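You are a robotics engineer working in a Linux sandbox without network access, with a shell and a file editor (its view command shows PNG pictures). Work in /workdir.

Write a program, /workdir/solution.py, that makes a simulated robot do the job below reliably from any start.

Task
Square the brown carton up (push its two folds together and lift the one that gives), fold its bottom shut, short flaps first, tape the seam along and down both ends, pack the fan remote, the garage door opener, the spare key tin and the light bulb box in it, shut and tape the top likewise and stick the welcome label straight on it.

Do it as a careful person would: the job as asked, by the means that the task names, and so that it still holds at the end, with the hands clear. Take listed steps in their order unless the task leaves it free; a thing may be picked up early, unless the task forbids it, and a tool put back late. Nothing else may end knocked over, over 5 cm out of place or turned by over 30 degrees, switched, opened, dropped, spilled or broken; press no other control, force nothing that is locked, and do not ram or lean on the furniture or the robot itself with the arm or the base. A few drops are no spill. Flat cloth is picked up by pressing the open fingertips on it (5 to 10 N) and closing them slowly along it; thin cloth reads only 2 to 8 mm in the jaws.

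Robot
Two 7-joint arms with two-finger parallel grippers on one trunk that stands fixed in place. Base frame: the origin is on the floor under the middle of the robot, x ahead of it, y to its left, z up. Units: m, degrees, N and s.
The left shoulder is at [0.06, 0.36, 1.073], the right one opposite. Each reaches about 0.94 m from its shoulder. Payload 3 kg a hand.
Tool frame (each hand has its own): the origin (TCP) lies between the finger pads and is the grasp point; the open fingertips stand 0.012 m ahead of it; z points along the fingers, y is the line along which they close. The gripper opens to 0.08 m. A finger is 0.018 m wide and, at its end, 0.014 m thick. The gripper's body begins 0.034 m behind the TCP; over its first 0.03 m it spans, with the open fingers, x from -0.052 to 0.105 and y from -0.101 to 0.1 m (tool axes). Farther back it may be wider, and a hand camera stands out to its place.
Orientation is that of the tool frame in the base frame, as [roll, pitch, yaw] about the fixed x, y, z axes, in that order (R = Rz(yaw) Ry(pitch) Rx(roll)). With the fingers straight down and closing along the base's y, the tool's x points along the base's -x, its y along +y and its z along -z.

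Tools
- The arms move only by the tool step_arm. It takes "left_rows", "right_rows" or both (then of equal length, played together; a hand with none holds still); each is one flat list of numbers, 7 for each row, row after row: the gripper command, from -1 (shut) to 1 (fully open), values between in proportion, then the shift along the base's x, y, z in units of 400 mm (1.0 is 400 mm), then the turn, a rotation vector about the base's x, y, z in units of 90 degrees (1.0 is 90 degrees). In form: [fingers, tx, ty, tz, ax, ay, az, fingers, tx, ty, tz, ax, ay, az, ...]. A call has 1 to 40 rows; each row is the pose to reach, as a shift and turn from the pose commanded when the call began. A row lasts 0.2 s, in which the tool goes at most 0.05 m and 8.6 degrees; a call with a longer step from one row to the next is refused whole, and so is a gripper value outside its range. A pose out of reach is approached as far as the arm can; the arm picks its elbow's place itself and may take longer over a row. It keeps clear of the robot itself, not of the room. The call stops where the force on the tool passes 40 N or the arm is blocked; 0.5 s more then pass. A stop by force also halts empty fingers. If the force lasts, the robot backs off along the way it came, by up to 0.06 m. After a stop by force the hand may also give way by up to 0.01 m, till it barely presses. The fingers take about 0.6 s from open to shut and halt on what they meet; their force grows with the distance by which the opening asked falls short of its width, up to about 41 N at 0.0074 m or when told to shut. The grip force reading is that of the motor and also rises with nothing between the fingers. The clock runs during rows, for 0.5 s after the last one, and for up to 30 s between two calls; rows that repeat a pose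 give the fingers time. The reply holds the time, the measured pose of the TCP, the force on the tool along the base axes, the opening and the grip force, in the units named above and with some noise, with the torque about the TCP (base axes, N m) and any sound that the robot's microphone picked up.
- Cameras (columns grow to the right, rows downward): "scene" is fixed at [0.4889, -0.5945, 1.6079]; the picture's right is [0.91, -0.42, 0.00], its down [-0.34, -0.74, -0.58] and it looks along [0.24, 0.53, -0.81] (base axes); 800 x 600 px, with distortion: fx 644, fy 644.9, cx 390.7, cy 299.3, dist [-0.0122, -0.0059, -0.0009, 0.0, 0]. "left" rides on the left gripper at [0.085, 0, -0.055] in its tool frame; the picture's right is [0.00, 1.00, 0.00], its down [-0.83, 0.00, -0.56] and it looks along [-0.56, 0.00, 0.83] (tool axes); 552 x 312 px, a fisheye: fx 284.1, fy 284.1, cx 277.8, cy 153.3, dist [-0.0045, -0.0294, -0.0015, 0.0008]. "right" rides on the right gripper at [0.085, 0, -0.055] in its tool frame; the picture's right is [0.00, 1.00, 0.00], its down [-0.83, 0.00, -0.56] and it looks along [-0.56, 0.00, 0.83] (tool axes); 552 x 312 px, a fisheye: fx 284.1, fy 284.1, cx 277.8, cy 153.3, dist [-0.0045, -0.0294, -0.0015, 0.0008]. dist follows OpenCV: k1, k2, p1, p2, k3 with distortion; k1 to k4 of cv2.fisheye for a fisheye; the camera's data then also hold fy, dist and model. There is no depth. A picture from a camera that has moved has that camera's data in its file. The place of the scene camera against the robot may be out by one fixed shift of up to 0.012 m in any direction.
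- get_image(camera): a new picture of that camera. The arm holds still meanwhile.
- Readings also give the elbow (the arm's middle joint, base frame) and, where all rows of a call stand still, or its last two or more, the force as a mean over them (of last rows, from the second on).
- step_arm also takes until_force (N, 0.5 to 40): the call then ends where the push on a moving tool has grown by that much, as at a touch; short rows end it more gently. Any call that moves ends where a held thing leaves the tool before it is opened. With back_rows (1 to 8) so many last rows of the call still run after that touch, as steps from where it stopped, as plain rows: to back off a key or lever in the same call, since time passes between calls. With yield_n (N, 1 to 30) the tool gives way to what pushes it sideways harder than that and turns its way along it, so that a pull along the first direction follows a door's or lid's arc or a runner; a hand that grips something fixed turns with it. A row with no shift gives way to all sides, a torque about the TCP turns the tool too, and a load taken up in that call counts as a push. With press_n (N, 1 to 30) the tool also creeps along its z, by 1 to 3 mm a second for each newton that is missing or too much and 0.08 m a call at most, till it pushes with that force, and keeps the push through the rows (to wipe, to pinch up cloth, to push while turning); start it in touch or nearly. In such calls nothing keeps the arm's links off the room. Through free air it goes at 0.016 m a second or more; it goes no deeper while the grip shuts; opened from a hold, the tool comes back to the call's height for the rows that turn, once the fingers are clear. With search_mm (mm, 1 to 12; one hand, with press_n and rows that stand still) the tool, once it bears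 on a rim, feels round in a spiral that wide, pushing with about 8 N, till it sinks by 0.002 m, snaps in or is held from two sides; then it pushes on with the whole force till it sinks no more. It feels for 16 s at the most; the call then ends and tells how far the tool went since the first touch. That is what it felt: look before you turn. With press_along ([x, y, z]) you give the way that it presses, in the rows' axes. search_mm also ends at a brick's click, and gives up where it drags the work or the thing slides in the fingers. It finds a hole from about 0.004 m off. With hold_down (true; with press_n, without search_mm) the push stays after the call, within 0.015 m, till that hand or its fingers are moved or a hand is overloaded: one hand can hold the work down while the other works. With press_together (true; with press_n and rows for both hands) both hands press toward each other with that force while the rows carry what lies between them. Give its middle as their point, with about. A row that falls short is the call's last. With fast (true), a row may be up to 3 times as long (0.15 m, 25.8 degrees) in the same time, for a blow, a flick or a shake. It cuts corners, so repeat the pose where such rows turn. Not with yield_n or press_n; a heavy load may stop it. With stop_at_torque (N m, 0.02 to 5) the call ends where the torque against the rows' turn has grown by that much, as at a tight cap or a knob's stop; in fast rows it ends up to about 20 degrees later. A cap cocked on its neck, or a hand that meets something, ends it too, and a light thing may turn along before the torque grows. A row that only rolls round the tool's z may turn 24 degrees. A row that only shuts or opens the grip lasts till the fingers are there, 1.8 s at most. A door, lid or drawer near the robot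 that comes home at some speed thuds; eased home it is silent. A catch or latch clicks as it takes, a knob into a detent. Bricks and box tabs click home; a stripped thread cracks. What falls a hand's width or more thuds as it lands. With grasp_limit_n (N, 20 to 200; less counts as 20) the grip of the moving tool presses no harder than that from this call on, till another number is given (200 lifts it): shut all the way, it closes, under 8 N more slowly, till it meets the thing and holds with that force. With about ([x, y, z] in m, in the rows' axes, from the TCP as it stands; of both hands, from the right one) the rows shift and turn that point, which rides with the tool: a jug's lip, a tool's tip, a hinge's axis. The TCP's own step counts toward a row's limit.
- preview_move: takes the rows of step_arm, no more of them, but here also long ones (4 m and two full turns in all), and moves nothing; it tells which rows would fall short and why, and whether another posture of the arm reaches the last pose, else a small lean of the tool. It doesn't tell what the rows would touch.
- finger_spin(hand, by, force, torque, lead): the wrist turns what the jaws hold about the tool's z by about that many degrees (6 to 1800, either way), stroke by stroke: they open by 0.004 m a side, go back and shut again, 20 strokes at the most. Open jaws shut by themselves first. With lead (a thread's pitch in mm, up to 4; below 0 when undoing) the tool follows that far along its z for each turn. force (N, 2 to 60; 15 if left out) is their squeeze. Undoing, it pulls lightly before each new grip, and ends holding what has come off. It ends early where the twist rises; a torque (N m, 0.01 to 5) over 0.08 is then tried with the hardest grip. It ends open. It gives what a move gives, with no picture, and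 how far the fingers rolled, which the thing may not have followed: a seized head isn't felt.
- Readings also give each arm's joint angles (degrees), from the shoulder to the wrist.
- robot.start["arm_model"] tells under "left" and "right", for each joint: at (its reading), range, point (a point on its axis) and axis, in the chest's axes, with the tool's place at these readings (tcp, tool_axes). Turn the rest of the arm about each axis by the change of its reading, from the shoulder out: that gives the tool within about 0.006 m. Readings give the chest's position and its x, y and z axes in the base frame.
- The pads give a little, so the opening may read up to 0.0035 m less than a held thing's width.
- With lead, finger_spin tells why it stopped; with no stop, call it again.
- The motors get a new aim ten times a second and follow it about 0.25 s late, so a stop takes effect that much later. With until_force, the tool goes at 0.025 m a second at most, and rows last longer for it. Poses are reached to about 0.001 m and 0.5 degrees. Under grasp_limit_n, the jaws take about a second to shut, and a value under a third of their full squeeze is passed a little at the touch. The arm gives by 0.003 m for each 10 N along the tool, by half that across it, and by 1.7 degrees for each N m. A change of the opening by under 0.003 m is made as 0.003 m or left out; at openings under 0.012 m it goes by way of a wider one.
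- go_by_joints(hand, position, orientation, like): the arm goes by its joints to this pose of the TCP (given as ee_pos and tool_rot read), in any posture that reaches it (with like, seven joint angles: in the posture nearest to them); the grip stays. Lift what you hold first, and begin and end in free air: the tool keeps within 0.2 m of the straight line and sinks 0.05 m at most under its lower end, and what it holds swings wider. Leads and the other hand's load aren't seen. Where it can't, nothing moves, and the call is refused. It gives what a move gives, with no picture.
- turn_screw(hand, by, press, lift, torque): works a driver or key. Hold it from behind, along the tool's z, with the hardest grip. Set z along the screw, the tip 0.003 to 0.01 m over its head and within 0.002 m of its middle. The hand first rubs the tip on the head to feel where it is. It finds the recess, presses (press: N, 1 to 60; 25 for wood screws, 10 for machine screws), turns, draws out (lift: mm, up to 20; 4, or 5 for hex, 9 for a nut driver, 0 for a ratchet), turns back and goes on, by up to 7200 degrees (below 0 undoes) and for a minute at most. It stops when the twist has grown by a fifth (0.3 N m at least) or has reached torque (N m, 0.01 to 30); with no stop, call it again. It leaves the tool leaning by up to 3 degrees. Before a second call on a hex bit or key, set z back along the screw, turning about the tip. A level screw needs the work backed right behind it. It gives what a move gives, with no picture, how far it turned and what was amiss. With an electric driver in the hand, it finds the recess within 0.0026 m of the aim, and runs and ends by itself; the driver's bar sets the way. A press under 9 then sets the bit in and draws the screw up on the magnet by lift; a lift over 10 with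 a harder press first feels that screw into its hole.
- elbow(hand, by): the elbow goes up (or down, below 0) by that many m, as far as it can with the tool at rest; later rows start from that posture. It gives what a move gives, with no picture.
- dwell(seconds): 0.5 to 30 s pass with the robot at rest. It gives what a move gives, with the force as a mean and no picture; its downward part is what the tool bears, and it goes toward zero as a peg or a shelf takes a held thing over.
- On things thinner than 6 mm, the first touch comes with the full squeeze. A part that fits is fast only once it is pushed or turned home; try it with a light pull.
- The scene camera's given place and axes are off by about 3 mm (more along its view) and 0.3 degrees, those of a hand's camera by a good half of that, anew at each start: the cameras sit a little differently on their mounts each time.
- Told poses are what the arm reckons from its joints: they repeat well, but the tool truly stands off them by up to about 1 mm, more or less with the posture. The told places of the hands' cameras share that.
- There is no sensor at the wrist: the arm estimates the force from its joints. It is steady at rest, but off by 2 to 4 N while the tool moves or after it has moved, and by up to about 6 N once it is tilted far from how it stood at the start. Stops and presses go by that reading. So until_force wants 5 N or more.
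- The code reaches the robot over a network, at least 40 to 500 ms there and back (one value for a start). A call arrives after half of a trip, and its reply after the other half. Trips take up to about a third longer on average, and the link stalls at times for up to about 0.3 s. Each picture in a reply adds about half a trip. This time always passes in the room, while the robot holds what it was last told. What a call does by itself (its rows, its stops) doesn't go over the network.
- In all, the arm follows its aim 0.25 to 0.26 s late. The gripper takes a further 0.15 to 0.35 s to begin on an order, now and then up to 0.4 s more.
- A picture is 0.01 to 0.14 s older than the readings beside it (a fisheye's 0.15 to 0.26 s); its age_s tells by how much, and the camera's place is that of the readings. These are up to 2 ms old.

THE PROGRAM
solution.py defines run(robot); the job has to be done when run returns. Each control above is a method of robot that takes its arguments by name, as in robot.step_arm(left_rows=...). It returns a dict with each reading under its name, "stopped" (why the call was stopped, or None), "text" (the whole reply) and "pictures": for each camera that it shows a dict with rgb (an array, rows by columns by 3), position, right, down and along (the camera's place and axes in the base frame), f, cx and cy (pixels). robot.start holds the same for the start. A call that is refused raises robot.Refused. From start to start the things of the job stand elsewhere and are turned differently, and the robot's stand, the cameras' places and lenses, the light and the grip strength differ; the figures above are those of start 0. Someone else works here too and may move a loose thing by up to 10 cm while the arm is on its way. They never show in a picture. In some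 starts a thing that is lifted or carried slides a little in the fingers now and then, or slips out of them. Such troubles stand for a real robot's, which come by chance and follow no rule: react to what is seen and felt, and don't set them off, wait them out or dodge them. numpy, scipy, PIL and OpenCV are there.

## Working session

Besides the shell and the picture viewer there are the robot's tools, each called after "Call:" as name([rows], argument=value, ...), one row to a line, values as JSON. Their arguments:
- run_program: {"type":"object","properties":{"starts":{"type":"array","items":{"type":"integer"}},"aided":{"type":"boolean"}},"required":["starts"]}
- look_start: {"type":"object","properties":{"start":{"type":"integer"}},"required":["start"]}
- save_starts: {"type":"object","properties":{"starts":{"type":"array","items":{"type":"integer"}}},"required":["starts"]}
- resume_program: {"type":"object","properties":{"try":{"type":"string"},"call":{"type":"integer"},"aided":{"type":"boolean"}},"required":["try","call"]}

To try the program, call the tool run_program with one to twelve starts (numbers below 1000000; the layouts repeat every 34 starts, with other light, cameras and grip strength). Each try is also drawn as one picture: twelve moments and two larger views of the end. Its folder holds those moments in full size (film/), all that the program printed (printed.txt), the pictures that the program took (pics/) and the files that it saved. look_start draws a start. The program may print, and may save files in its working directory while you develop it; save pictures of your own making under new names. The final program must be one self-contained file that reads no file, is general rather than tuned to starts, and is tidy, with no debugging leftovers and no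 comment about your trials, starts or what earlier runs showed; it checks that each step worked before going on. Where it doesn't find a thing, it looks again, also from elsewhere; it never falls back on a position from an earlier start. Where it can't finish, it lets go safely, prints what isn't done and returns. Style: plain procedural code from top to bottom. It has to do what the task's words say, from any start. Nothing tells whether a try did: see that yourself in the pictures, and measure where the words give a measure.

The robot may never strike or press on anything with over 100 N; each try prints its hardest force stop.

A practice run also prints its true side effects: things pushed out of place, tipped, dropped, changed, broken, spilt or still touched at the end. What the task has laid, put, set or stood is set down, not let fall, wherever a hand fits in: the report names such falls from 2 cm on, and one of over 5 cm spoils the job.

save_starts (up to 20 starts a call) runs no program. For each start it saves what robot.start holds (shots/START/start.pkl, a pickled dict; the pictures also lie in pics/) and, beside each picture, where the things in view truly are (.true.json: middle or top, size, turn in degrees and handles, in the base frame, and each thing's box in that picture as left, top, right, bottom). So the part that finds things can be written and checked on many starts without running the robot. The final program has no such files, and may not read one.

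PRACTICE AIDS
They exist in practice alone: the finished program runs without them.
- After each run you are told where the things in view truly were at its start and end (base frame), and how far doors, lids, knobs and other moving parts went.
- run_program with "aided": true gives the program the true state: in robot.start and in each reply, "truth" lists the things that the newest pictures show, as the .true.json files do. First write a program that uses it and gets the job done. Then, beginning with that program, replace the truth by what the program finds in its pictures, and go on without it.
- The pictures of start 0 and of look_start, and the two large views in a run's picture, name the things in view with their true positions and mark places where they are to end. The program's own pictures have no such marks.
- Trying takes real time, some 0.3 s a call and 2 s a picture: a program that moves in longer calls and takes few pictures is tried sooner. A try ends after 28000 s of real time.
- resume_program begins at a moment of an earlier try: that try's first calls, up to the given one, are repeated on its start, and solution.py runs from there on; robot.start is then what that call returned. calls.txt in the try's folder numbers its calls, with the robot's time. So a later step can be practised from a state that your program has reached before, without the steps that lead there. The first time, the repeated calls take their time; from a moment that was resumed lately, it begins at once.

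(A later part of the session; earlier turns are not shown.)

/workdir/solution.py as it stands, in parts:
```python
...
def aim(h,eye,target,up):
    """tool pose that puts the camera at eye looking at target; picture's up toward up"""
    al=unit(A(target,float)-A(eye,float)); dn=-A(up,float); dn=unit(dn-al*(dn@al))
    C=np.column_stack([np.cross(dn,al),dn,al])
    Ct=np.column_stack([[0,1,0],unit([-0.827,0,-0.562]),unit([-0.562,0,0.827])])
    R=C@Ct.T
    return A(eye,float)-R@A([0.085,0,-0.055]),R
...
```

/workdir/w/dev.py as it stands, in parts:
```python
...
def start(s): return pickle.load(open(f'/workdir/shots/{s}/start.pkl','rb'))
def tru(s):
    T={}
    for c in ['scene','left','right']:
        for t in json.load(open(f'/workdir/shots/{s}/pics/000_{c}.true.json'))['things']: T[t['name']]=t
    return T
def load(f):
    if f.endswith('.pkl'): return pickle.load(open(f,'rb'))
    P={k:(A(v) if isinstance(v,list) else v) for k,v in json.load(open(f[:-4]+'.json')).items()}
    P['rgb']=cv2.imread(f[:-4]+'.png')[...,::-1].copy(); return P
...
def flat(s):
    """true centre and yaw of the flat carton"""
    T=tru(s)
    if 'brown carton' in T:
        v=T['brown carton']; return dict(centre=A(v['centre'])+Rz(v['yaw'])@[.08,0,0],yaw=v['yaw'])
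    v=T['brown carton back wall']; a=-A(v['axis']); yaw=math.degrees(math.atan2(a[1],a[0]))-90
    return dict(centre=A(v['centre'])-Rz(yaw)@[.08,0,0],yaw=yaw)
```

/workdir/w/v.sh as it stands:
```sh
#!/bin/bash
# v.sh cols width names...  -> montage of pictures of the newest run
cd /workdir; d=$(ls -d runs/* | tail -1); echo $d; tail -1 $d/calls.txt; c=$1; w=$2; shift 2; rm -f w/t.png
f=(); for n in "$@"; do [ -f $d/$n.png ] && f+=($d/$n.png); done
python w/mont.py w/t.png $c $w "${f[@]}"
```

```bash
cd /workdir; for r in 009 015 023 027 030; do echo "### $r"; sed -n '/^def run/,$p' runs/${r}_start19/solution.py; done; ls shots/19 shots/19/pics; python3 -c "
import json
d=json.load(open('shots/19/pics/000_scene.true.json'))
print(json.dumps(d)[:5000])"
```

```text
### 009
def run(robot):
    init(robot)
    yw=math.radians(-84)
    e=A([math.cos(yw),math.sin(yw),0]); a=np.cross(UP,e)
    arc=lambda t:0.16*(e*math.cos(math.radians(t))+UP*math.sin(math.radians(t)))
    p0=S.cmd['right'][0]-arc(87.6)-UP*0.003
    pl=S.cmd['left'][0]
    path(left=[(pl-e*0.01+UP*0.02,None,None),(pl-e*0.02+UP*0.25,None,None),([0.5,0.25,1.05],DOWN,None)]); brief()
    snap('s0')
    for t0,t1 in((87.6,110),(110,130),(130,145)):
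        path(right=[(p0+arc(t),None,None) for t in np.linspace(t0,t1,6)[1:]]); brief(t1); snap(f's{t1}')
    path(right=[(p0+arc(t)+UP*0.03,None,None) for t in np.linspace(145,110,8)]);
    p=S.cmd['right'][0]
    go('right',p+UP*0.08,step=0.01); brief(); snap('t3')
    S.r=robot.dwell(seconds=10); snap('t4')
    S.r=robot.dwell(seconds=30); snap('t5')
### 015
def run(robot):
    init(robot)
    yw=math.radians(-84); e=A([math.cos(yw),math.sin(yw),0]); a=np.cross(UP,e)
    th=math.radians(81.8)
    c=A([0.64,-0.15,0.7435])+0.08*(e*math.cos(th)+UP*math.sin(th))   # tube centre
    off=0.04*(e*math.cos(th)+UP*math.sin(th))-0.015*a
    def hands(C,roll,gap):
        Q=rot(-e,roll); o={}
        for h,s in(('left',-1),('right',1)):
            R=Q@rot(-e,-30)@frame(-s*e,UP)
            R=R@Ry(-10)
            tip=C+Q@off+s*e*(0.1145+gap)
            o[h]=(tip-R[:,2]*0.0135,R,0.0)
        return o
    def seq(L,**kw): return path(**{h:[o[h] for o in L] for h in('left','right')},**kw)
    print(hands(c,0,0))
    seq([hands(c+UP*0.15,0,0.05),hands(c,0,0.03)]); brief(); print(extra(),S.r['left_joint angles'],S.r['right_joint angles'])
    for g in(0.004,0,-0.003,-0.005):
        seq([hands(c,0,g)],step=0.006,hold=2); brief(g)
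    snap('s0')
    C=A([0.60,-0.19,0.74+0.175])
    seq([hands(c+UP*0.04,0,g)],step=0.01); brief(); snap('s1')
    seq([hands(C,r,g) for r in np.linspace(10,90,9)],step=0.02,turn=5); brief(); print(extra(),S.r['left_joint angles'],S.r['right_joint angles']); T=snap('s2')
    C[2]=0.74+0.131
    seq([hands(C,90,g)],step=0.006,hold=1); brief(); snap('s3')
    seq([hands(C,90,0.03)],step=0.006); seq([hands(C+UP*0.15,90,0.06)]); brief(); T=snap('s4'); print(T)
### 023
def run(robot):
    init(robot)
    C0=A([0.601,-0.190,0]); C1=A([0.61,-0.20,0]); y0=-85
    path(left=[([0.45,0.2,1.12],DOWN,None)],right=[([0.52,-0.25,1.12],Rz(y0)@DOWN,0.0)])
    def hp(C,yaw,z): 
        Q=Rz(yaw); return C+Q@[0,-0.0815,0]+UP*z,Q@DOWN
    go('right',*hp(C0,y0,1.05),0.0); go('right',*hp(C0,y0,0.988),step=0.02); go('right',g=-1); rb()
    path(right=[(*hp(C0+(C1-C0)*k,y0*(1-k),0.988),None) for k in np.linspace(0,1,15)[1:]],turn=6); rb()
    go('right',g=0); go('right',*hp(C1,0,1.08)); C,e,n=boxpose(snap('s0','right'))
    G=A([0.691,-0.54,0.769]); Q=Rz(-2); gr=G+Q@[-0.04,-0.0175,0]
    R0=frame(e,UP)
    path(right=[(gr+UP*0.3,Q@DOWN,0.5),(gr+UP*0.06,None,None)],left=[(C-e*0.2+UP*1.05+A([0,0.2,0]),frame(e-UP*0.5+n,UP),0.0),(C-e*0.16+UP*0.99,R0,None)])
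    go('right',gr,step=0.02); go('right',g=-1); go('right',gr+UP*0.1); rb('gun')
    for s,nm in((-n,'n'),(n,'f')):
        H=C-s*0.0815+UP*0.922-e*0.097
        def P(f,out=0,g=None):
            Q=rot(np.cross(UP,s),f); return H+Q@UP*0.070-e*out,Q@R0,g
        path(left=[P(0,0.05,0.0),P(0)],step=0.025); go('left',g=-1); rb(0,'left')
        path(left=[P(f) for f in np.linspace(0,72,11)[1:]],hold=1); rb(72,'left')
        robot.dwell(seconds=4)
        path(left=[P(f) for f in(64,56,48,40)]); go('left',g=-0.5); path(left=[P(40,0.05)]); C,e,n=boxpose(snap(f'{nm}r','left'))
    R=frame(-UP*math.cos(0.5)+e*math.sin(0.5),-e)
    T=C-e*0.01+UP*0.924
    path(left=[(C-e*0.17+UP*1.06,frame(e-UP,-UP)@Rz(90),1.0),(T+UP*0.1-R[:,2]*0.012,R,1.0)]); snap('l0','left')
    go('left',T+UP*0.012-R[:,2]*0.012,step=0.015); go('left',g=-0.3); rb('l',"left")
    go('left',T-UP*0.002-R[:,2]*0.012,step=0.005,hold=2); rb('l',"left"); snap('l1','left'); snap('s1')
    go('right',[0.66,-0.52,1.1]); go('right',*gp(C+e*0.16+UP*0.93+n*0.2,-e,-15)); go('right',*gp(C+e*0.16+UP*0.874,-e,-15)); rb('pre'); snap('s2'); print(S.r['text'])
### 027
def run(robot):
    init(robot)
    C,e,n=A([0.585,-0.196,0]),A([1.,0,0]),A([0,-1.,0]); top=0.924
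    S.g['left']=-0.3
    go('right',*gp(C+e*0.135+UP*0.874,-e,-10),hold=1); tb('off')
    go('right',*gp(C+e*0.115+UP*0.874,-e,-10),until_force=6); tb('touch')
    for x in(0.125,0.123,0.121):
        go('right',*gp(C+e*x+UP*0.874,-e,-10),hold=2); tb(x)
    snap('b','left')
    go('right',*gp(C+e*0.121+UP*top,-e,-10),step=0.006); tb('up')
    path(right=[gp(C+e*0.1135+UP*top+0.008*(e*math.cos(a)+UP*math.sin(a)),-e,-10+a*6) for a in np.linspace(0,math.pi/2,6)[1:]]); tb('edge'); snap('c','left')
    go('right',*gp(C+e*0.065+UP*(top+0.009),-e,-5),step=0.008); tb('top'); snap('d','left'); 
### 030
def run(robot):
    init(robot); top=0.924; e=A([1.,0,0])
    go('left',S.cmd['left'][0]+[-0.01,0,0.05])
    p,R=aim('left',[0.66,0.0,1.03],[0.62,-0.2,0.92],-UP)
    path(left=[([0.5,0.0,1.05],None,None),(p,R,None)]); C,e,n=boxpose(snap('b','left')); tb('x')
    for k,x in enumerate((0.03,-0.02,-0.08)):
        go('right',*gp(C+e*x+UP*(top+0.008),-e,(5,15,30)[k]),step=0.008); tb('top'); snap(f'c{k}','left')
shots/19:
pics
start.pkl

shots/19/pics:
000_left.json
000_left.png
000_left.true.json
000_right.json
000_right.png
000_right.true.json
000_scene.json
000_scene.png
000_scene.true.json
{"time_s": 0.0, "things": [{"name": "brown carton", "centre": [0.634, -0.133, 0.742], "size": [0.22, 0.101, 0.004], "yaw": -83.0, "tilt": 0, "foot_top_z": [0.74, 0.743]}, {"name": "fan remote", "centre": [0.723, 0.176, 0.75], "size": [0.105, 0.04, 0.02], "yaw": -26.0, "tilt": 0, "foot_top_z": [0.74, 0.76], "box": [276, 235, 334, 262]}, {"name": "brown carton inside", "top": [0.59, -0.139, 0.823], "size": [0.208, 0.148], "yaw": -83.0}, {"name": "garage door opener", "centre": [0.478, 0.138, 0.75], "size": [0.07, 0.045, 0.02], "yaw": 42.0, "tilt": 0, "foot_top_z": [0.74, 0.76], "box": [177, 296, 217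, 331]}, {"name": "spare key tin", "centre": [0.593, 0.082, 0.752], "size": [0.08, 0.05, 0.024], "yaw": 43.0, "tilt": 0, "foot_top_z": [0.74, 0.764], "box": [253, 279, 293, 319]}, {"name": "light bulb box", "centre": [0.679, 0.067, 0.759], "size": [0.085, 0.038, 0.038], "yaw": -82.0, "tilt": 0, "foot_top_z": [0.74, 0.778], "box": [295, 258, 346, 303]}, {"name": "welcome label", "centre": [0.821, 0.051, 0.815], "size": [0.076, 0.114, 0.0], "yaw": -100.0, "tilt": 0, "foot_top_z": [0.814, 0.816], "box": [349, 216, 422, 247]}, {"name": "globe bulb", "centre": [0.53, 0.438, 0.772], "size": [0.031, 0.031, 0.049], "yaw": -90.0, "tilt": 0, "foot_top_z": [0.747, 0.796], "box": [134, 207, 152, 227]}, {"name": "brown carton back bottom flap", "centre": [0.564, -0.304, 0.751], "handles": [[0.536, -0.343, 0.751]], "moves": "turns", "axis": [0.13, -0.99, 0.0], "pivot": [0.604, -0.298, 0.751], "now": 0.0, "shut_open": [90.0, 0.0], "box": [338, 389, 502, 511]}, {"name": "brown carton back wall", "centre": [0.654, -0.292, 0.751], "moves": "turns", "axis": [-0.99, -0.13, 0.0], "pivot": [0.668, -0.401, 0.749], "now": 178.0, "shut_open": [90.0, 0.0], "box": [376, 351, 546, 471]}, {"name": "brown carton right bottom flap", "centre": [0.571, -0.333, 0.745], "handles": [[0.536, -0.312, 0.744]], "moves": "turns", "axis": [-0.13, 0.99, -0.03], "pivot": [0.612, -0.328, 0.745], "now": -0.0, "shut_open": [90.0, 0.0], "box": [373, 447, 502, 511]}, {"name": "brown carton right wall", "centre": [0.658, -0.322, 0.745], "moves": "turns", "axis": [-0.99, -0.13, 0.0], "pivot": [0.648, -0.242, 0.743], "now": 2.0, "shut_open": [90.0, 0.0], "box": [506, 428, 544, 471]}, {"name": "finial nut", "centre": [0.53, 0.482, 0.774], "size": [0.022, 0.022, 0.029], "yaw": -90.0, "tilt": 0, "foot_top_z": [0.76, 0.789],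 "box": [129, 203, 139, 218]}, {"name": "brown carton back top flap", "centre": [0.745, -0.28, 0.751], "handles": [[0.777, -0.276, 0.751]], "moves": "turns", "axis": [-0.13, 0.99, 0.0], "pivot": [0.705, -0.285, 0.751], "now": 0.0, "shut_open": [90.0, 0.0], "box": [423, 326, 573, 423]}, {"name": "center post", "centre": [0.53, 0.525, 0.791], "size": [0.022, 0.022, 0.094], "yaw": -90.0, "tilt": 0, "foot_top_z": [0.744, 0.838], "box": [115, 172, 130, 209]}, {"name": "brown carton right top flap", "centre": [0.745, -0.311, 0.745], "handles": [[0.777, -0.306, 0.745]], "moves": "turns", "axis": [0.13, -0.99, 0.03], "pivot": [0.705, -0.316, 0.745], "now": -0.0, "shut_open": [90.0, 0.0], "box": [545, 393, 571, 423]}]}
```

View /workdir/start0/pics/000_scene.png

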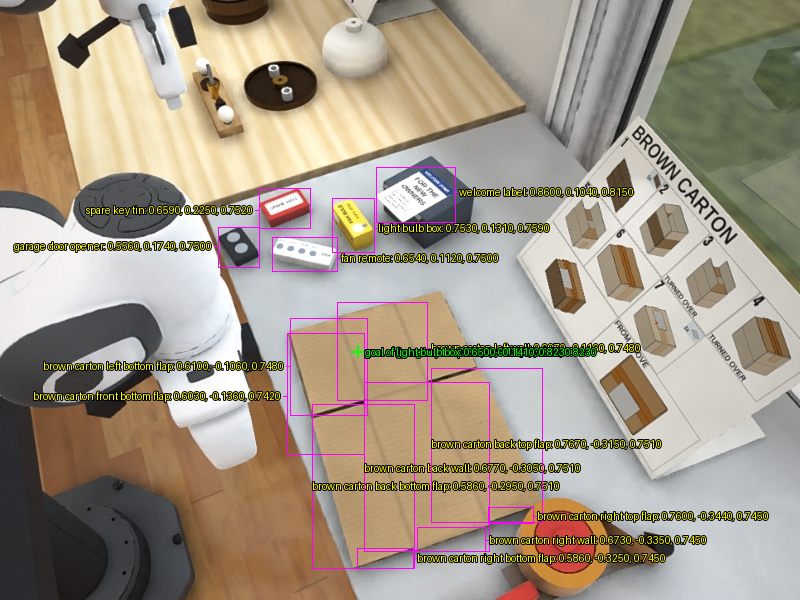

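```bash
cd /workdir/w; cat k2.py; cat mont.py; python - <<'E'
exec(open('/workdir/w/dev.py').read())
for s in range(34):
    T=tru(s); f=flat(s)
    g=[v for k,v in T.items() if 'tape' in k and 'gun' in k or 'dispenser' in k]
    L=T.get('welcome label')
    print(s,'flat',f['centre'][:2].round(3),round(f['yaw']),'gun',[(v['centre'][:2],v['yaw']) for v in g][:1],'lab',L and (L['centre'][:2],L['yaw']), 'cam',np.round(start(s)['pictures']['scene']['position'],2))
E
```

```text
exec(open('/workdir/w/dev.py').read())
W=400;H=300
im=np.full((6*H,6*W//1,3),255,np.uint8)
def rect(c,size,yaw):
    Q=Rz(yaw); return A([A(c)+Q@[sx*size[0]/2,sy*size[1]/2,0] for sx,sy in((1,1),(1,-1),(-1,-1),(-1,1))])
for s in range(34):
    T=tru(s); o=A([(s%6)*W,(s//6)*H])
    px=lambda P:(o+np.stack([(0.4-A(P)[...,1])*330,(1.1-A(P)[...,0])*330+20],-1)).astype(np.int32)
    for y in np.arange(-.7,.41,.1): cv2.line(im,px([0.35,y]).tolist(),px([1.05,y]).tolist(),(150,150,255) if abs(y)<.01 else (225,225,225),1)
    for x in np.arange(.4,1.01,.1): cv2.line(im,px([x,-.75]).tolist(),px([x,.4]).tolist(),(150,150,255) if abs(x-.6)<.01 else (225,225,225),1)
    for k,col in(('fan remote',(160,160,160)),('garage door opener',(0,0,0)),('spare key tin',(0,0,220)),('light bulb box',(0,200,220)),('welcome label',(200,80,0)),('label feeder',(120,0,0)),('red tape gun',(0,100,255)),('carton leaflet',(0,160,0))):
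        if k in T:
            v=T[k]; r=rect(v['centre'],v['size'],v['yaw']); cv2.polylines(im,[px(r)],True,col,2)
    v=flat(s); c=v['centre']; cv2.polylines(im,[px(rect(c,(.38,.26),v['yaw']))],True,(40,90,140),2)
    cv2.putText(im,str(s),(o+[5,30]).tolist(),0,0.9,(0,0,0),2)
cv2.imwrite('/workdir/w/t.png',cv2.resize(im,None,fx=.8,fy=.8,interpolation=cv2.INTER_AREA))
import sys,cv2,numpy as np
def mont(files,out,cols,w=None,labels=None):
    ims=[cv2.imread(f) if isinstance(f,str) else f for f in files]
    if w: ims=[cv2.resize(i,(w,int(i.shape[0]*w/i.shape[1])),interpolation=cv2.INTER_AREA if i.shape[1]>w else cv2.INTER_CUBIC) for i in ims]
    h=max(i.shape[0] for i in ims); W=max(i.shape[1] for i in ims)
    rows=(len(ims)+cols-1)//cols
    M=np.zeros((rows*h,cols*W,3),np.uint8)
    for k,i in enumerate(ims):
        i=i.copy()
        if labels: cv2.putText(i,str(labels[k]),(4,16),0,0.55,(0,0,0),3);cv2.putText(i,str(labels[k]),(4,16),0,0.55,(0,255,255),1)
        M[k//cols*h:k//cols*h+i.shape[0],k%cols*W:k%cols*W+i.shape[1]]=i
    cv2.imwrite(out,M)
if __name__=='__main__':
    out,cols,w=sys.argv[1],int(sys.argv[2]),int(sys.argv[3])
    fs=sys.argv[4:]
    mont(fs,out,cols,w,[f.split('/')[-1][:-4] for f in fs])
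0 flat [ 0.686 -0.226] -96 gun [] lab ([0.86, 0.104], -77.0) cam [ 0.49 -0.59  1.61]
1 flat [ 0.615 -0.24 ] -90 gun [] lab ([0.755, 0.08], -90.0) cam [ 0.16 -0.7   1.38]
2 flat [ 0.682 -0.294] -78 gun [] lab ([0.673, -0.016], -89.0) cam [ 0.52 -0.67  1.62]
3 flat [ 0.596 -0.335] -71 gun [] lab ([0.794, -0.009], -82.0) cam [-0.01 -0.61  1.44]
4 flat [ 0.715 -0.19 ] -90 gun [] lab ([0.855, 0.13], -90.0) cam [ 0.49 -0.65  1.52]
5 flat [ 0.615 -0.29 ] -90 gun [] lab ([0.755, 0.03], -90.0) cam [ 0.15 -0.99  2.24]
6 flat [ 0.598 -0.296] -84 gun [] lab ([0.726, 0.107], -94.0) cam [ 0.63 -0.91  1.42]
7 flat [ 0.626 -0.226] -88 gun [] lab ([0.809, 0.13], -90.0) cam [ 0.37 -0.66  1.48]
8 flat [ 0.64  -0.199] -75 gun [] lab ([0.759, 0.098], -85.0) cam [-0.09 -0.83  1.66]
9 flat [ 0.627 -0.301] -126 gun [] lab ([0.788, 0.017], -120.0) cam [ 0.28 -0.92  1.85]
10 flat [ 0.749 -0.294] -90 gun [] lab ([0.854, 0.008], -97.0) cam [ 0.47 -0.94  1.86]
11 flat [ 0.693 -0.233] -95 gun [] lab ([0.881, 0.12], -82.0) cam [ 0.25 -0.65  1.4 ]
12 flat [ 0.543 -0.317] -78 gun [] lab ([0.8, 0.039], -67.0) cam [ 0.23 -1.03  1.72]
13 flat [ 0.665 -0.19 ] -90 gun [] lab ([0.805, 0.13], -90.0) cam [ 0.54 -0.67  1.53]
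14 flat [ 0.715 -0.24 ] -90 gun [] lab ([0.855, 0.08], -90.0) cam [ 0.62 -0.78  1.47]
15 flat [ 0.659 -0.19 ] -98 gun [] lab ([0.897, 0.139], -95.0) cam [ 0.56 -0.76  1.55]
16 flat [ 0.67  -0.239] -104 gun [] lab ([0.841, 0.086], -96.0) cam [ 0.57 -0.71  1.51]
17 flat [ 0.762 -0.365] -78 gun [] lab ([0.885, -0.076], -79.0) cam [ 0.6  -0.72  1.62]
18 flat [ 0.685 -0.246] -70 gun [] lab ([0.774, 0.055], -108.0) cam [ 0.55 -0.79  1.48]
19 flat [ 0.644 -0.212] -83 gun [] lab ([0.821, 0.051], -100.0) cam [ 0.17 -0.71  1.45]
20 flat [ 0.665 -0.24 ] -90 gun [] lab ([0.805, 0.08], -90.0) cam [ 0.07 -0.97  1.56]
21 flat [ 0.646 -0.254] -84 gun [] lab ([0.792, 0.057], -92.0) cam [ 0.21 -0.69  1.38]
22 flat [ 0.697 -0.203] -76 gun [] lab ([0.812, 0.108], -72.0) cam [ 0.29 -0.91  1.78]
23 flat [ 0.665 -0.29 ] -90 gun [] lab ([0.805, 0.03], -90.0) cam [ 0.52 -0.85  1.43]
24 flat [ 0.665 -0.24 ] -2 gun [] lab ([0.769, 0.037], -119.0) cam [ 0.44 -0.72  1.66]
25 flat [ 0.665 -0.24 ] -90 gun [] lab ([0.805, 0.08], -90.0) cam [ 0.58 -0.85  1.38]
26 flat [ 0.539 -0.216] -83 gun [([0.619, -0.513], 7.0)] lab ([0.813, 0.116], -110.0) cam [ 0.04 -0.61  1.35]
27 flat [ 0.661 -0.231] -65 gun [] lab ([0.785, 0.112], -101.0) cam [ 0.29 -0.74  1.36]
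28 flat [ 0.665 -0.34 ] -90 gun [] lab ([0.805, -0.02], -90.0) cam [ 0.38 -0.67  1.62]
29 flat [ 0.66  -0.204] -103 gun [] lab ([0.861, 0.197], -104.0) cam [ 0.01 -1.17  1.88]
30 flat [ 0.587 -0.203] -68 gun [([0.636, -0.454], 17.0)] lab ([0.781, 0.088], -91.0) cam [0.54 0.67 1.39]
31 flat [ 0.643 -0.282] -80 gun [] lab ([0.829, 0.129], -115.0) cam [-0.13 -0.82  1.56]
32 flat [ 0.643 -0.2  ] -57 gun [] lab ([0.834, 0.09], -87.0) cam [ 0.62 -0.75  1.52]
33 flat [ 0.665 -0.19 ] -90 gun [] lab ([0.805, 0.13], -90.0) cam [ 0.2  -1.12  2.06]
```

```bash
cd /workdir/w; python - <<'E'
exec(open('/workdir/w/dev.py').read())
import collections
c=collections.Counter()
for s in range(34):
    T=tru(s)
    for k in T: c[k]+=1
print([(k,v) for k,v in c.most_common(40) if not k.startswith('brown carton ')])
for s in range(34):
    T=tru(s); print(s,[(k,v['centre'],v.get('size'),v.get('yaw')) for k,v in T.items() if k in('red tape gun','carton leaflet') or 'gun' in k])
E
python k2.py
```

```text
[('fan remote', 34), ('garage door opener', 34), ('spare key tin', 34), ('light bulb box', 34), ('welcome label', 34), ('brown carton', 33), ('globe bulb', 20), ('finial nut', 9), ('center post', 7), ('label feeder', 6), ('red tape gun', 2)]
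0 []
1 []
2 []
3 []
4 []
5 []
6 []
7 []
8 []
9 []
10 []
11 []
12 []
13 []
14 []
15 []
16 []
17 []
18 []
19 []
20 []
21 []
22 []
23 []
24 []
25 []
26 [('red tape gun', [0.619, -0.513, 0.769], [0.307, 0.125, 0.058], 7.0)]
27 []
28 []
29 []
30 [('red tape gun', [0.636, -0.454, 0.769], [0.307, 0.125, 0.058], 17.0)]
31 []
32 []
33 []
```

View /workdir/w/t.png

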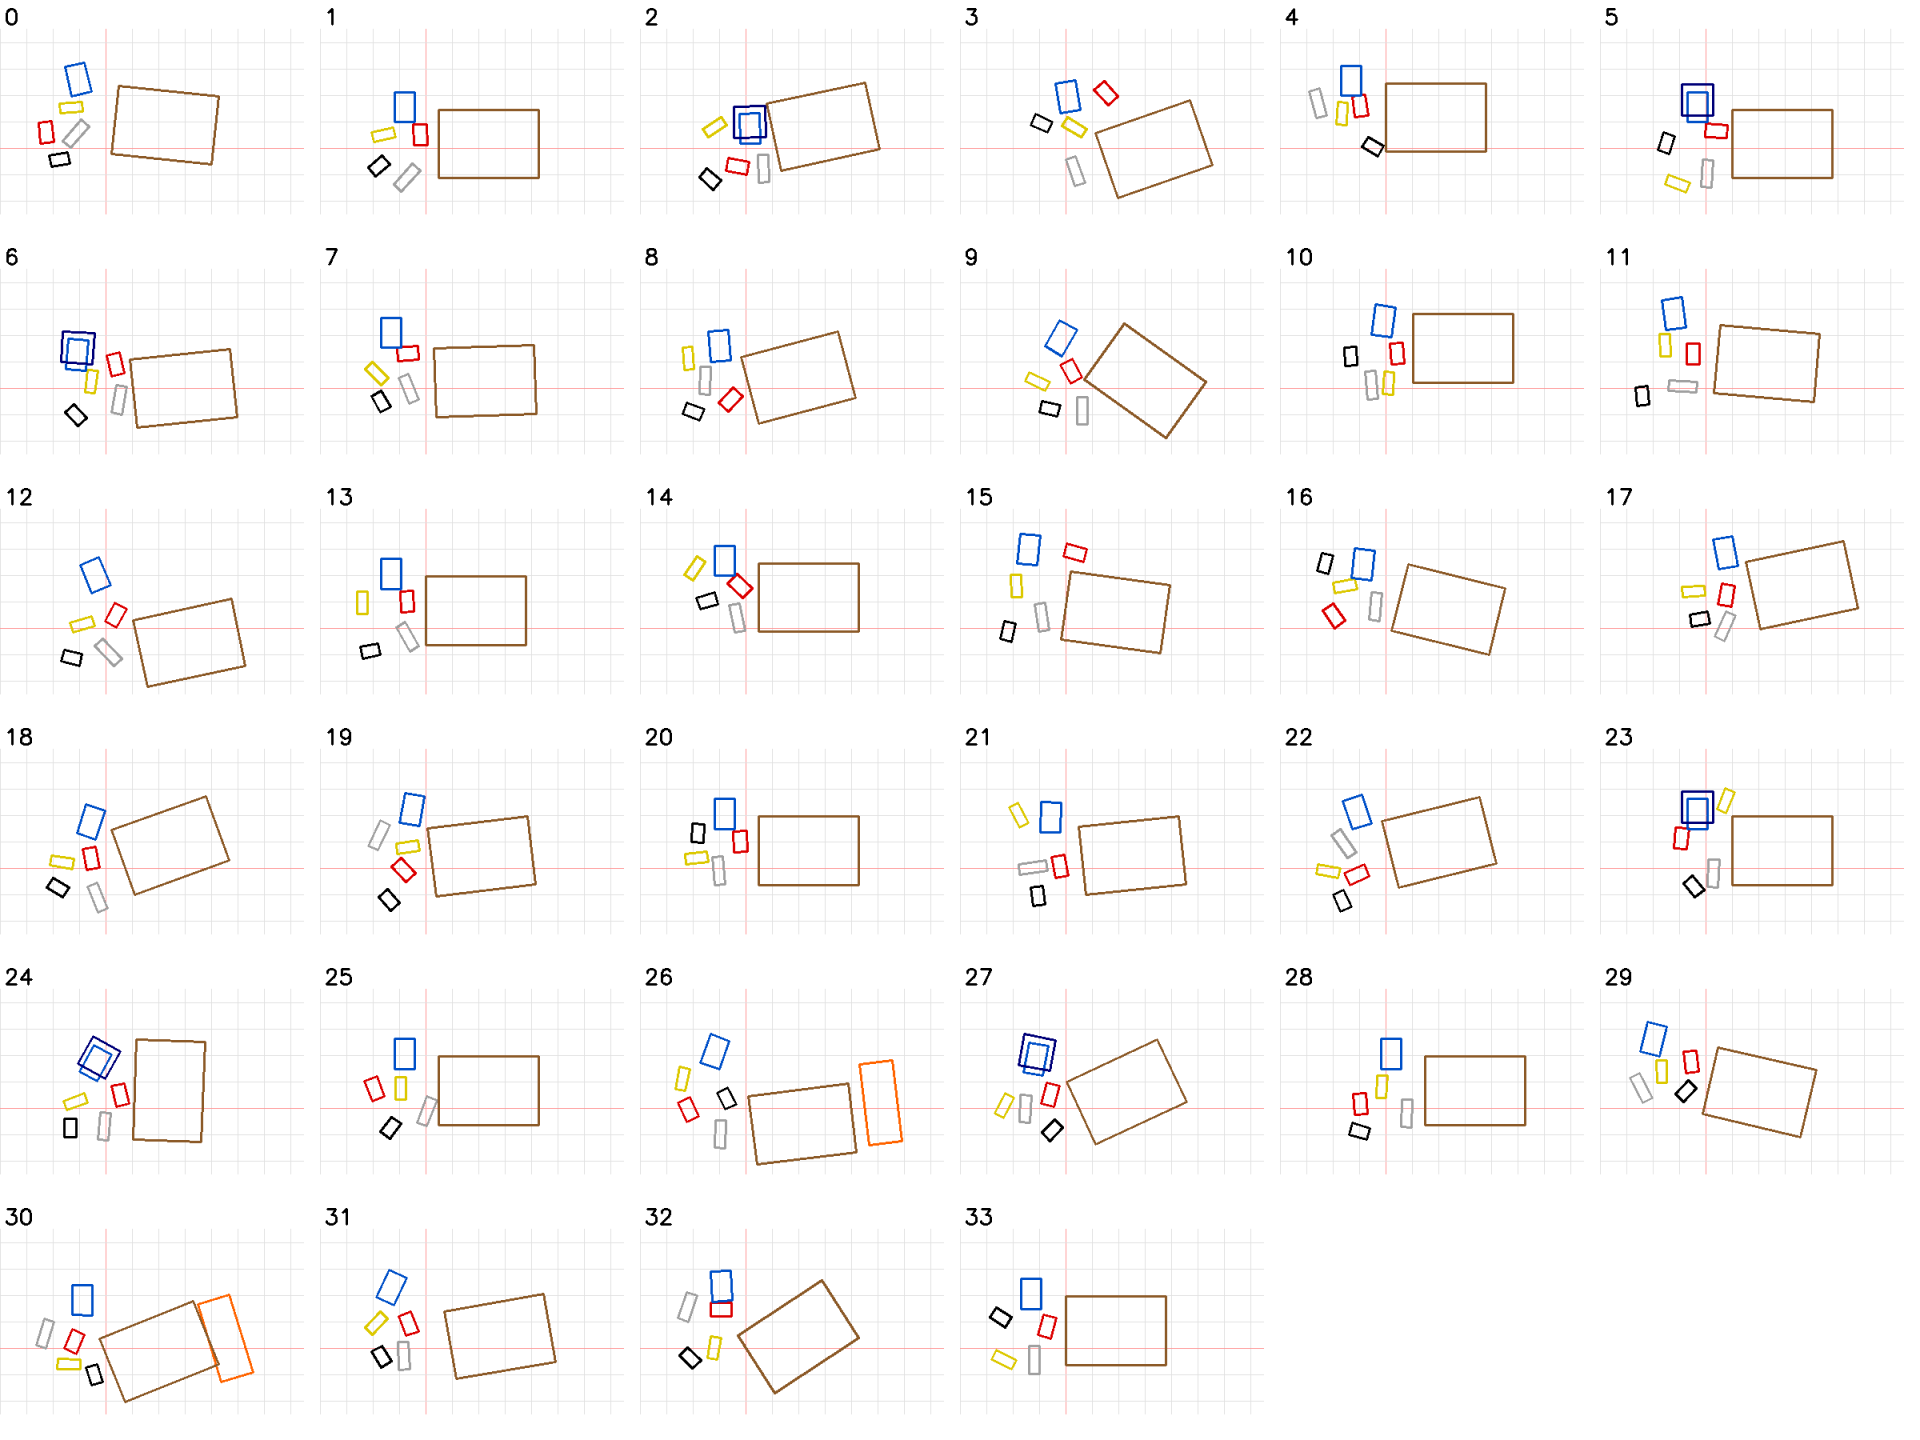

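```bash
cd /workdir/w
cat > p1_base.py <<'E'
"""Square, tape, pack, shut and label a carton with two arms."""
import math
from types import SimpleNamespace

import cv2
import numpy as np
from scipy.optimize import least_squares
from scipy.spatial.transform import Rotation

# ---------------------------------------------------------------- geometry

X, Y, UP = np.eye(3)
HANDS = ("left", "right")
TABLE = 0.74
TIP = 0.012                     # fingertips ahead of the TCP

S = SimpleNamespace()           # the robot, its last reading and what is known of the scene


class Failed(Exception):
    """A step could not be done."""


def vec(*v):
    return np.array(v, float)


def unit(v):
    return np.asarray(v, float) / np.linalg.norm(v)


def sin(degrees):
    return np.sin(np.radians(degrees))


def cos(degrees):
    return np.cos(np.radians(degrees))


def wrap(degrees, period=360):
    return (degrees + period / 2) % period - period / 2


def rot(axis, degrees):
    return Rotation.from_rotvec(unit(axis) * math.radians(degrees)).as_matrix()


def angle_between(R1, R2):
    return math.degrees(Rotation.from_matrix(R1 @ R2.T).magnitude())


def heading(yaw):
    return vec(cos(yaw), sin(yaw), 0)


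def yaw_of(v):
    return math.degrees(math.atan2(v[1], v[0]))


def left_of(v):
    return np.cross(UP, v)


def at_height(p, z):
    return vec(p[0], p[1], z)


def frame(z, x):
    """Tool orientation with the fingers along z and the camera toward x."""
    z = unit(z)
    x = unit(x - z * (x @ z))
    return np.column_stack([x, np.cross(z, x), z])


def lean(toward, degrees):
    """Straight down, swung by so many degrees toward a level direction."""
    return -UP * cos(degrees) + toward * sin(degrees)


DOWN = frame(-UP, -X)


# ---------------------------------------------------------------- motion

def pose(hand):
    R = Rotation.from_euler("xyz", S.reading[hand + "_tool_rot"], degrees=True).as_matrix()
    return vec(*S.reading[hand + "_ee_pos"]), R


def force(hand):
    return vec(*S.reading[hand + "_force"])


def width(hand):
    return S.reading[hand + "_grip_width"]


def note(reading):
    S.reading = reading
    S.heard += " ".join(line for line in reading["text"].splitlines() if line.startswith("heard"))


def rows_through(ways, step, turn):
    """Cut the hands' waypoints (place, orientation, opening; None keeps it) into rows played together."""
    rows = {hand: [] for hand in ways}
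    last = {hand: (*S.aim[hand], S.opening[hand]) for hand in ways}
    for i in range(max(len(way) for way in ways.values())):
        legs, count = {}, 1
        for hand, way in ways.items():
            given = (*way[min(i, len(way) - 1)], None, None)
            p, R, opening = (old if new is None else new for old, new in zip(last[hand], given))
            shift, swing = p - last[hand][0], Rotation.from_matrix(R @ last[hand][1].T).as_rotvec()
            legs[hand] = shift, swing, opening
            count = max(count, np.linalg.norm(shift) / step, math.degrees(np.linalg.norm(swing)) / turn)
        count = math.ceil(count - 1e-6)
        for hand, (shift, swing, opening) in legs.items():
            p, R, _ = last[hand]
            rows[hand] += [(p + shift * k / count, Rotation.from_rotvec(swing * k / count).as_matrix() @ R, opening)
                           for k in range(1, count + 1)]
            last[hand] = rows[hand][-1]
    return rows


def move(left=None, right=None, step=0.04, turn=8.0, hold=0, touch=(), **options):
    """Take the hands through their waypoints; False if the robot stopped or fell short.

    The hands named in touch end pressing on something, so their aim stays beyond where they stand.
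    """
    ways = {hand: way for hand, way in zip(HANDS, (left, right)) if way}
    rows = {hand: r + r[-1:] * hold for hand, r in rows_through(ways, step, turn).items()}
    first, total = 0, len(next(iter(rows.values())))
    while first < total:
        end = min(total, first + 40)
        for hand in ways:
            end = next((k for k in range(first, end) if angle_between(rows[hand][k][1], S.aim[hand][1]) > 165), end)
        for hand in ways:
            p0, R0 = S.aim[hand]
            options[hand + "_rows"] = [
                float(v) for p, R, opening in rows[hand][first:end]
                for v in (min(1, opening / 0.04 - 1), *(p - p0) / 0.4,
                          *Rotation.from_matrix(R @ R0.T).as_rotvec() / (math.pi / 2))]
        note(S.robot.step_arm(**options))
        arrived = not S.reading["stopped"]
        for hand in ways:
            p, R, S.opening[hand] = rows[hand][end - 1]
            here = pose(hand)
            if "press_n" not in options and (np.linalg.norm(here[0] - p) > 0.025 or angle_between(here[1], R) > 7):
                arrived = False
            S.aim[hand] = (p, R) if arrived and hand in touch else here
        if not arrived:
            return False
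        first = end
    return True


def go(hand, *waypoints, touch=False, **options):
    return move(**{hand: waypoints}, touch=(hand,) if touch else (), **options)


def shift(hand, by, **options):
    return go(hand, (S.aim[hand][0] + by,), **options)


def jaws(hand, opening, **options):
    return go(hand, (None, None, opening), **options)


def swing(hand, p, R, like):
    """Go by the joints, into the posture nearest to like."""
    euler = Rotation.from_matrix(R).as_euler("xyz", degrees=True)
    note(S.robot.go_by_joints(hand=hand, position=p.tolist(), orientation=euler.tolist(), like=list(like)))
    S.aim[hand] = pose(hand)


def wait(seconds):
    note(S.robot.dwell(seconds=seconds))


def begin(robot):
    S.robot, S.heard = robot, ""
    note(robot.start)
    S.aim = {hand: pose(hand) for hand in HANDS}
    S.opening = {hand: width(hand) for hand in HANDS}


# ---------------------------------------------------------------- cameras

CAMERA_PLACE = vec(0.085, 0, -0.055)
CAMERA_AXES = np.column_stack([Y, unit([-0.827, 0, -0.562]), unit([-0.562, 0, 0.827])])


def viewpoint(eye, target, up):
    """Tool pose that puts the hand's camera at eye, looking at target, the picture's top toward up."""
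    along = unit(target - eye)
    down = unit(along * (up @ along) - up)
    R = np.column_stack([np.cross(down, along), down, along]) @ CAMERA_AXES.T
    return eye - R @ CAMERA_PLACE, R


def picture(camera):
    return S.robot.get_image(camera=camera)["pictures"][camera]


def project(view, points):
    """Pixels of points in the base frame; far outside the picture where the camera can't see them."""
    d = np.asarray(points, float) - view["position"]
    x, y, z = d @ view["right"], d @ view["down"], d @ view["along"]
    k = view["dist"]
    if view["model"] == "fisheye":
        r = np.maximum(np.hypot(x, y), 1e-9)
        t = np.arctan2(r, z)
        scale = t * np.polyval([*k[::-1], 1], t * t) / r
        u, v, unseen = x * scale, y * scale, t > 1.15
    else:
        a, b = x / np.maximum(z, 1e-6), y / np.maximum(z, 1e-6)
        r2 = np.minimum(a * a + b * b, 1.2)
        scale = np.polyval([k[4], k[1], k[0], 1], r2)
        u = a * scale + 2 * k[2] * a * b + k[3] * (r2 + 2 * a * a)
        v = b * scale + 2 * k[3] * a * b + k[2] * (r2 + 2 * b * b)
        unseen = r2 >= 1.2
    pixels = np.stack([view["cx"] + view["f"] * u, view["cy"] + view["fy"] * v], -1)
    return np.where(np.asarray(unseen)[..., None], -1000.0, pixels)
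E
cat > dw.py <<'E'

# ======================================================== DEV ONLY
import pickle
np.set_printoptions(precision=4, suppress=True, linewidth=170)
_note = note
def note(reading):
    _note(reading)
    if reading is S.robot.start: return
    odd = [l for l in reading['text'].split('\n') if l.strip() and not any(l.startswith(k + ':') for k in reading) and not l.startswith(('stops so', 'taken'))]
    if odd and 'as much as was asked' not in odd[0]: print('   !!', *[o[:220] for o in odd])
_move = move
def move(*a, **k):
    ok = _move(*a, **k)
    if not ok and not S.reading['stopped']: print('   SHORT', S.reading['left_joint angles'], S.reading['right_joint angles'])
    return ok
_begin = begin
def begin(robot):
    _begin(robot); S.T = {}
    for h in HANDS:
        if S.reading[h + '_finger_force'] > 8: S.opening[h] = 0
def picture(camera):
    r = S.robot.get_image(camera=camera)
    t = r.get('truth') or []
    if isinstance(t, dict): t = t.get('things', t)
    S.Tnow = {x['name']: x for x in t}; S.T.update(S.Tnow)
    return r['pictures'][camera]
def snap(name, c='scene', show=True):
    P = picture(c); cv2.imwrite(name + '.png', P['rgb'][..., ::-1]); T = S.Tnow; o = []
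    for k, v in T.items():
        if k.startswith('brown carton ') and 'now' in v: o.append(''.join(w[0] for w in k.split()[2:]) + '=%g' % v['now'])
    if 'brown carton' in T: v = T['brown carton']; o.append(f"C{v['centre']} y{v['yaw']} t{v['tilt']}")
    if show: print('  [%s]' % name, ' '.join(sorted(o)))
    return T
def rb(tag='', *hs):
    r = S.reading
    print(tag, 't%.0f' % r['clock'], *[f"|{h[0]} {np.round(r[h+'_ee_pos'],3).tolist()} F{r[h+'_force']} w{r[h+'_grip_width']}" for h in hs or HANDS])
def qq(*hs): print('  q', *[np.round(S.reading[h + '_joint angles']).astype(int).tolist() for h in hs or HANDS])
def tt(*names):
    for n in names:
        v = S.Tnow.get(n); print('  ', n, v and {k: v[k] for k in v if k not in ('name', 'box')})
E
cat > mk.sh <<'E'
#!/bin/bash
cd /workdir/w; parts=$(ls p[0-9]_*.py)
if [ "$1" = final ]; then for f in $parts; do cat $f; [ $f != $(echo $parts | awk '{print $NF}') ] && printf '\n\n'; done > ../solution.py; else cat $parts dw.py ${1:-e1.py} > ../solution.py; fi
python -m pyflakes ../solution.py 2>/dev/null | grep -v redefinition | head; python -c "import ast;ast.parse(open('/workdir/solution.py').read())"
E
chmod +x mk.sh
cat > e1.py <<'E'
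def run(robot):
    begin(robot); rb(); qq()
    L=vec(.821,.051,.815); d=heading(-10); m=left_of(d); E=L-d*0.057
    go('left',(vec(.5,.1,1.1),DOWN,0.08)); qq()
    # clear the bulb box
    B=vec(.681,.067,.765); R=frame(-UP,heading(100))
    go('left',(B+UP*.1,R,.07),(B,)); jaws('left',0); go('left',(B+UP*.1,),(vec(.56,.22,.87),),(vec(.56,.22,.766),)); jaws('left',.07); shift('left',UP*.15)
    go('right',viewpoint(vec(.74,-.10,.87),E+d*.03,UP)) if 0 else None
    R=frame(lean(d,55),m)
    go('left',(E-d*.06+UP*.08,R,.03)); qq(); snap('a','left'); tt('welcome label','label feeder')
    go('left',(E-d*.03+UP*.01,R,.03),step=.02); snap('b','left')
    go('left',(E+d*.008,R,.03),step=.01); rb('in','left'); snap('c','left'); tt('welcome label')
    jaws('left',0); rb('shut','left'); snap('d','left'); tt('welcome label'); snap('s')
E
./mk.sh; tail -3 ../runs/039_start19/calls.txt
```

```text
216 352.6 s step_arm
217 352.7 s get_image
218 352.9 s get_image
```

Call:
resume_program(try="039_start19", call=200, aided=true)

```text
start 19: the program ran to its end; ended at 330 s after 15 calls; force stops 2, the hardest at 40 N; side effects: ho label is still touched; picture: runs/044_start19/film.png
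truly, at the start (base frame, m): brown carton middle [0.634, -0.133, 0.742], turned -83.0 degrees; fan remote middle [0.723, 0.176, 0.75], turned -26.0 degrees; brown carton inside top [0.59, -0.139, 0.823], turned -83.0 degrees; garage door opener middle [0.478, 0.138, 0.75], turned 42.0 degrees; spare key tin middle [0.593, 0.082, 0.752], turned 43.0 degrees; light bulb box middle [0.679, 0.067, 0.759], turned -82.0 degrees; welcome label middle [0.821, 0.051, 0.815], turned -100.0 degrees; globe bulb middle [0.53, 0.438, 0.772], turned -90.0 degrees; brown carton back bottom flap middle [0.564, -0.304, 0.751], turned to 0.0 degrees (shut 90.0, open 0.0); brown carton back wall middle [0.654, -0.292, 0.751], turned to 178.0 degrees (shut 90.0, open 0.0); brown carton right bottom flap middle [0.571, -0.333, 0.745], turned to -0.0 degrees (shut 90.0, open 0.0); brown carton right wall middle [0.658, -0.322, 0.745], turned to 2.0 degrees (shut 90.0, open 0.0); finial nut middle [0.53, 0.482, 0.774], turned -90.0 degrees; brown carton back top flap middle [0.745, -0.28, 0.751], turned to 0.0 degrees (shut 90.0, open 0.0); center post middle [0.53, 0.525, 0.791], turned -90.0 degrees; brown carton right top flap middle [0.745, -0.311, 0.745], turned to -0.0 degrees (shut 90.0, open 0.0)
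truly, at the end (base frame, m): brown carton middle [0.622, -0.278, 0.871], turned 1.0 degrees; fan remote middle [0.723, 0.176, 0.75], turned -26.0 degrees; brown carton inside top [0.621, -0.196, 0.916], turned 1.0 degrees; garage door opener middle [0.478, 0.138, 0.75], turned 42.0 degrees; spare key tin middle [0.593, 0.082, 0.752], turned 43.0 degrees; light bulb box middle [0.561, 0.221, 0.759], turned -80.0 degrees; welcome label middle [0.823, 0.051, 0.825], turned -100.0 degrees; label feeder middle [0.847, 0.047, 0.777], turned -100.0 degrees; brown carton back wall middle [0.619, -0.114, 0.871], turned to 90.0 degrees (shut 90.0, open 0.0); brown carton right wall middle [0.732, -0.194, 0.871], turned to 90.0 degrees (shut 90.0, open 0.0); red tape gun middle [0.69, -0.641, 0.769], turned -2.0 degrees; brown carton right top flap middle [0.732, -0.194, 0.784], turned to -0.0 degrees (shut 90.0, open 0.0); brown carton back bottom flap middle [0.62, -0.155, 0.922], turned to 90.3 degrees (shut 90.0, open 0.0); brown carton front bottom flap middle [0.621, -0.237, 0.922], turned to 90.1 degrees (shut 90.0, open 0.0); brown carton left bottom flap middle [0.549, -0.197, 0.918], turned to 90.4 degrees (shut 90.0, open 0.0); brown carton left wall middle [0.509, -0.198, 0.871], turned to 90.0 degrees (shut 90.0, open 0.0)
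truly, parts that move: brown carton back bottom flap turns from 90 (shut) to 0 (open) degrees: 0 at the start, 0 to 90.3 on the way, 90.3 at the end; brown carton back wall turns from 90 (shut) to 0 (open) degrees: 178 at the start, 90 to 178 on the way, 90 at the end; brown carton right bottom flap turns from 90 (shut) to 0 (open) degrees: -0 at the start, -0 to -0 on the way, -0 at the end; brown carton right wall turns from 90 (shut) to 0 (open) degrees: 2 at the start, 2 to 90 on the way, 90 at the end; brown carton back top flap turns from 90 (shut) to 0 (open) degrees: 0 at the start, 0 to 1.4 on the way, 1.4 at the end; brown carton right top flap turns from 90 (shut) to 0 (open) degrees: -0 at the start, -0 to -0 on the way, -0 at the end; brown carton left bottom flap turns from 90 (shut) to 0 (open) degrees: 90.4 at the start, 90.4 to 90.4 on the way, 90.4 at the end; brown carton left wall turns from 90 (shut) to 0 (open) degrees: 90 at the start, 90 to 90 on the way, 90 at the end
 t310 |l [0.5, 0.101, 1.05] F[0.1, -0.3, 0.4] w0.0398 |r [0.649, -0.657, 1.019] F[1.1, 1.1, -0.3] w0.0599
  q [37, -5, -6, 128, 0, 57, 31] [-24, 22, -3, 96, 1, 62, -25]
  q [36, -8, -6, 123, -1, 64, 31] [-24, 22, -3, 96, 1, 62, -25]
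  q [68, 52, -52, 117, -18, -28, -32] [-24, 22, -3, 96, 1, 62, -25]
  [a] C[0.622, -0.278, 0.871] y1.0 t90 bbf=90.3 btf=1.4 bw=90 fbf=90.1 lbf=90.4 rtf=-0 rw=90
   welcome label {'centre': [0.821, 0.051, 0.815], 'size': [0.076, 0.114, 0.0], 'yaw': -100.0, 'tilt': 0, 'foot_top_z': [0.814, 0.816]}
   label feeder {'centre': [0.846, 0.047, 0.777], 'size': [0.12, 0.118, 0.075], 'yaw': -100.0, 'tilt': 0, 'foot_top_z': [0.74, 0.815]}
  [b] C[0.622, -0.278, 0.871] y1.0 t90 bbf=90.3 btf=1.4 bw=90 fbf=90.1 lbf=90.4 rtf=-0 rw=90
in t328 |l [0.773, 0.06, 0.815] F[-3.3, -1.9, 0.2] w0.0305
  [c] C[0.622, -0.278, 0.871] y1.0 t90 bbf=90.3 bw=90 fbf=90.1 lbf=90.4 ltf=0 rtf=-0 rw=90
   welcome label {'centre': [0.821, 0.051, 0.815], 'size': [0.076, 0.114, 0.0], 'yaw': -100.0, 'tilt': 0, 'foot_top_z': [0.814, 0.816]}
shut t329 |l [0.776, 0.058, 0.831] F[1.5, 0.6, 26.2] w0.0008
  [d] C[0.622, -0.278, 0.871] y1.0 t90 bbf=90.3 bw=90 fbf=90.1 lbf=90.4 lw=90 rtf=-0 rw=90
   welcome label {'centre': [0.823, 0.051, 0.825], 'size': [0.076, 0.114, 0.0], 'yaw': -100.0, 'tilt': 0, 'foot_top_z': [0.815, 0.835]}
  [s] C[0.622, -0.278, 0.871] y1.0 t90 bbf=90.3 bw=90 fbf=90.1 lbf=90.4 lw=90 rtf=-0 rw=90
```

```bash
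cd /workdir; w/v.sh 2 700 a b c d s
```

```text
runs/044_start19
215 329.8 s get_image
```

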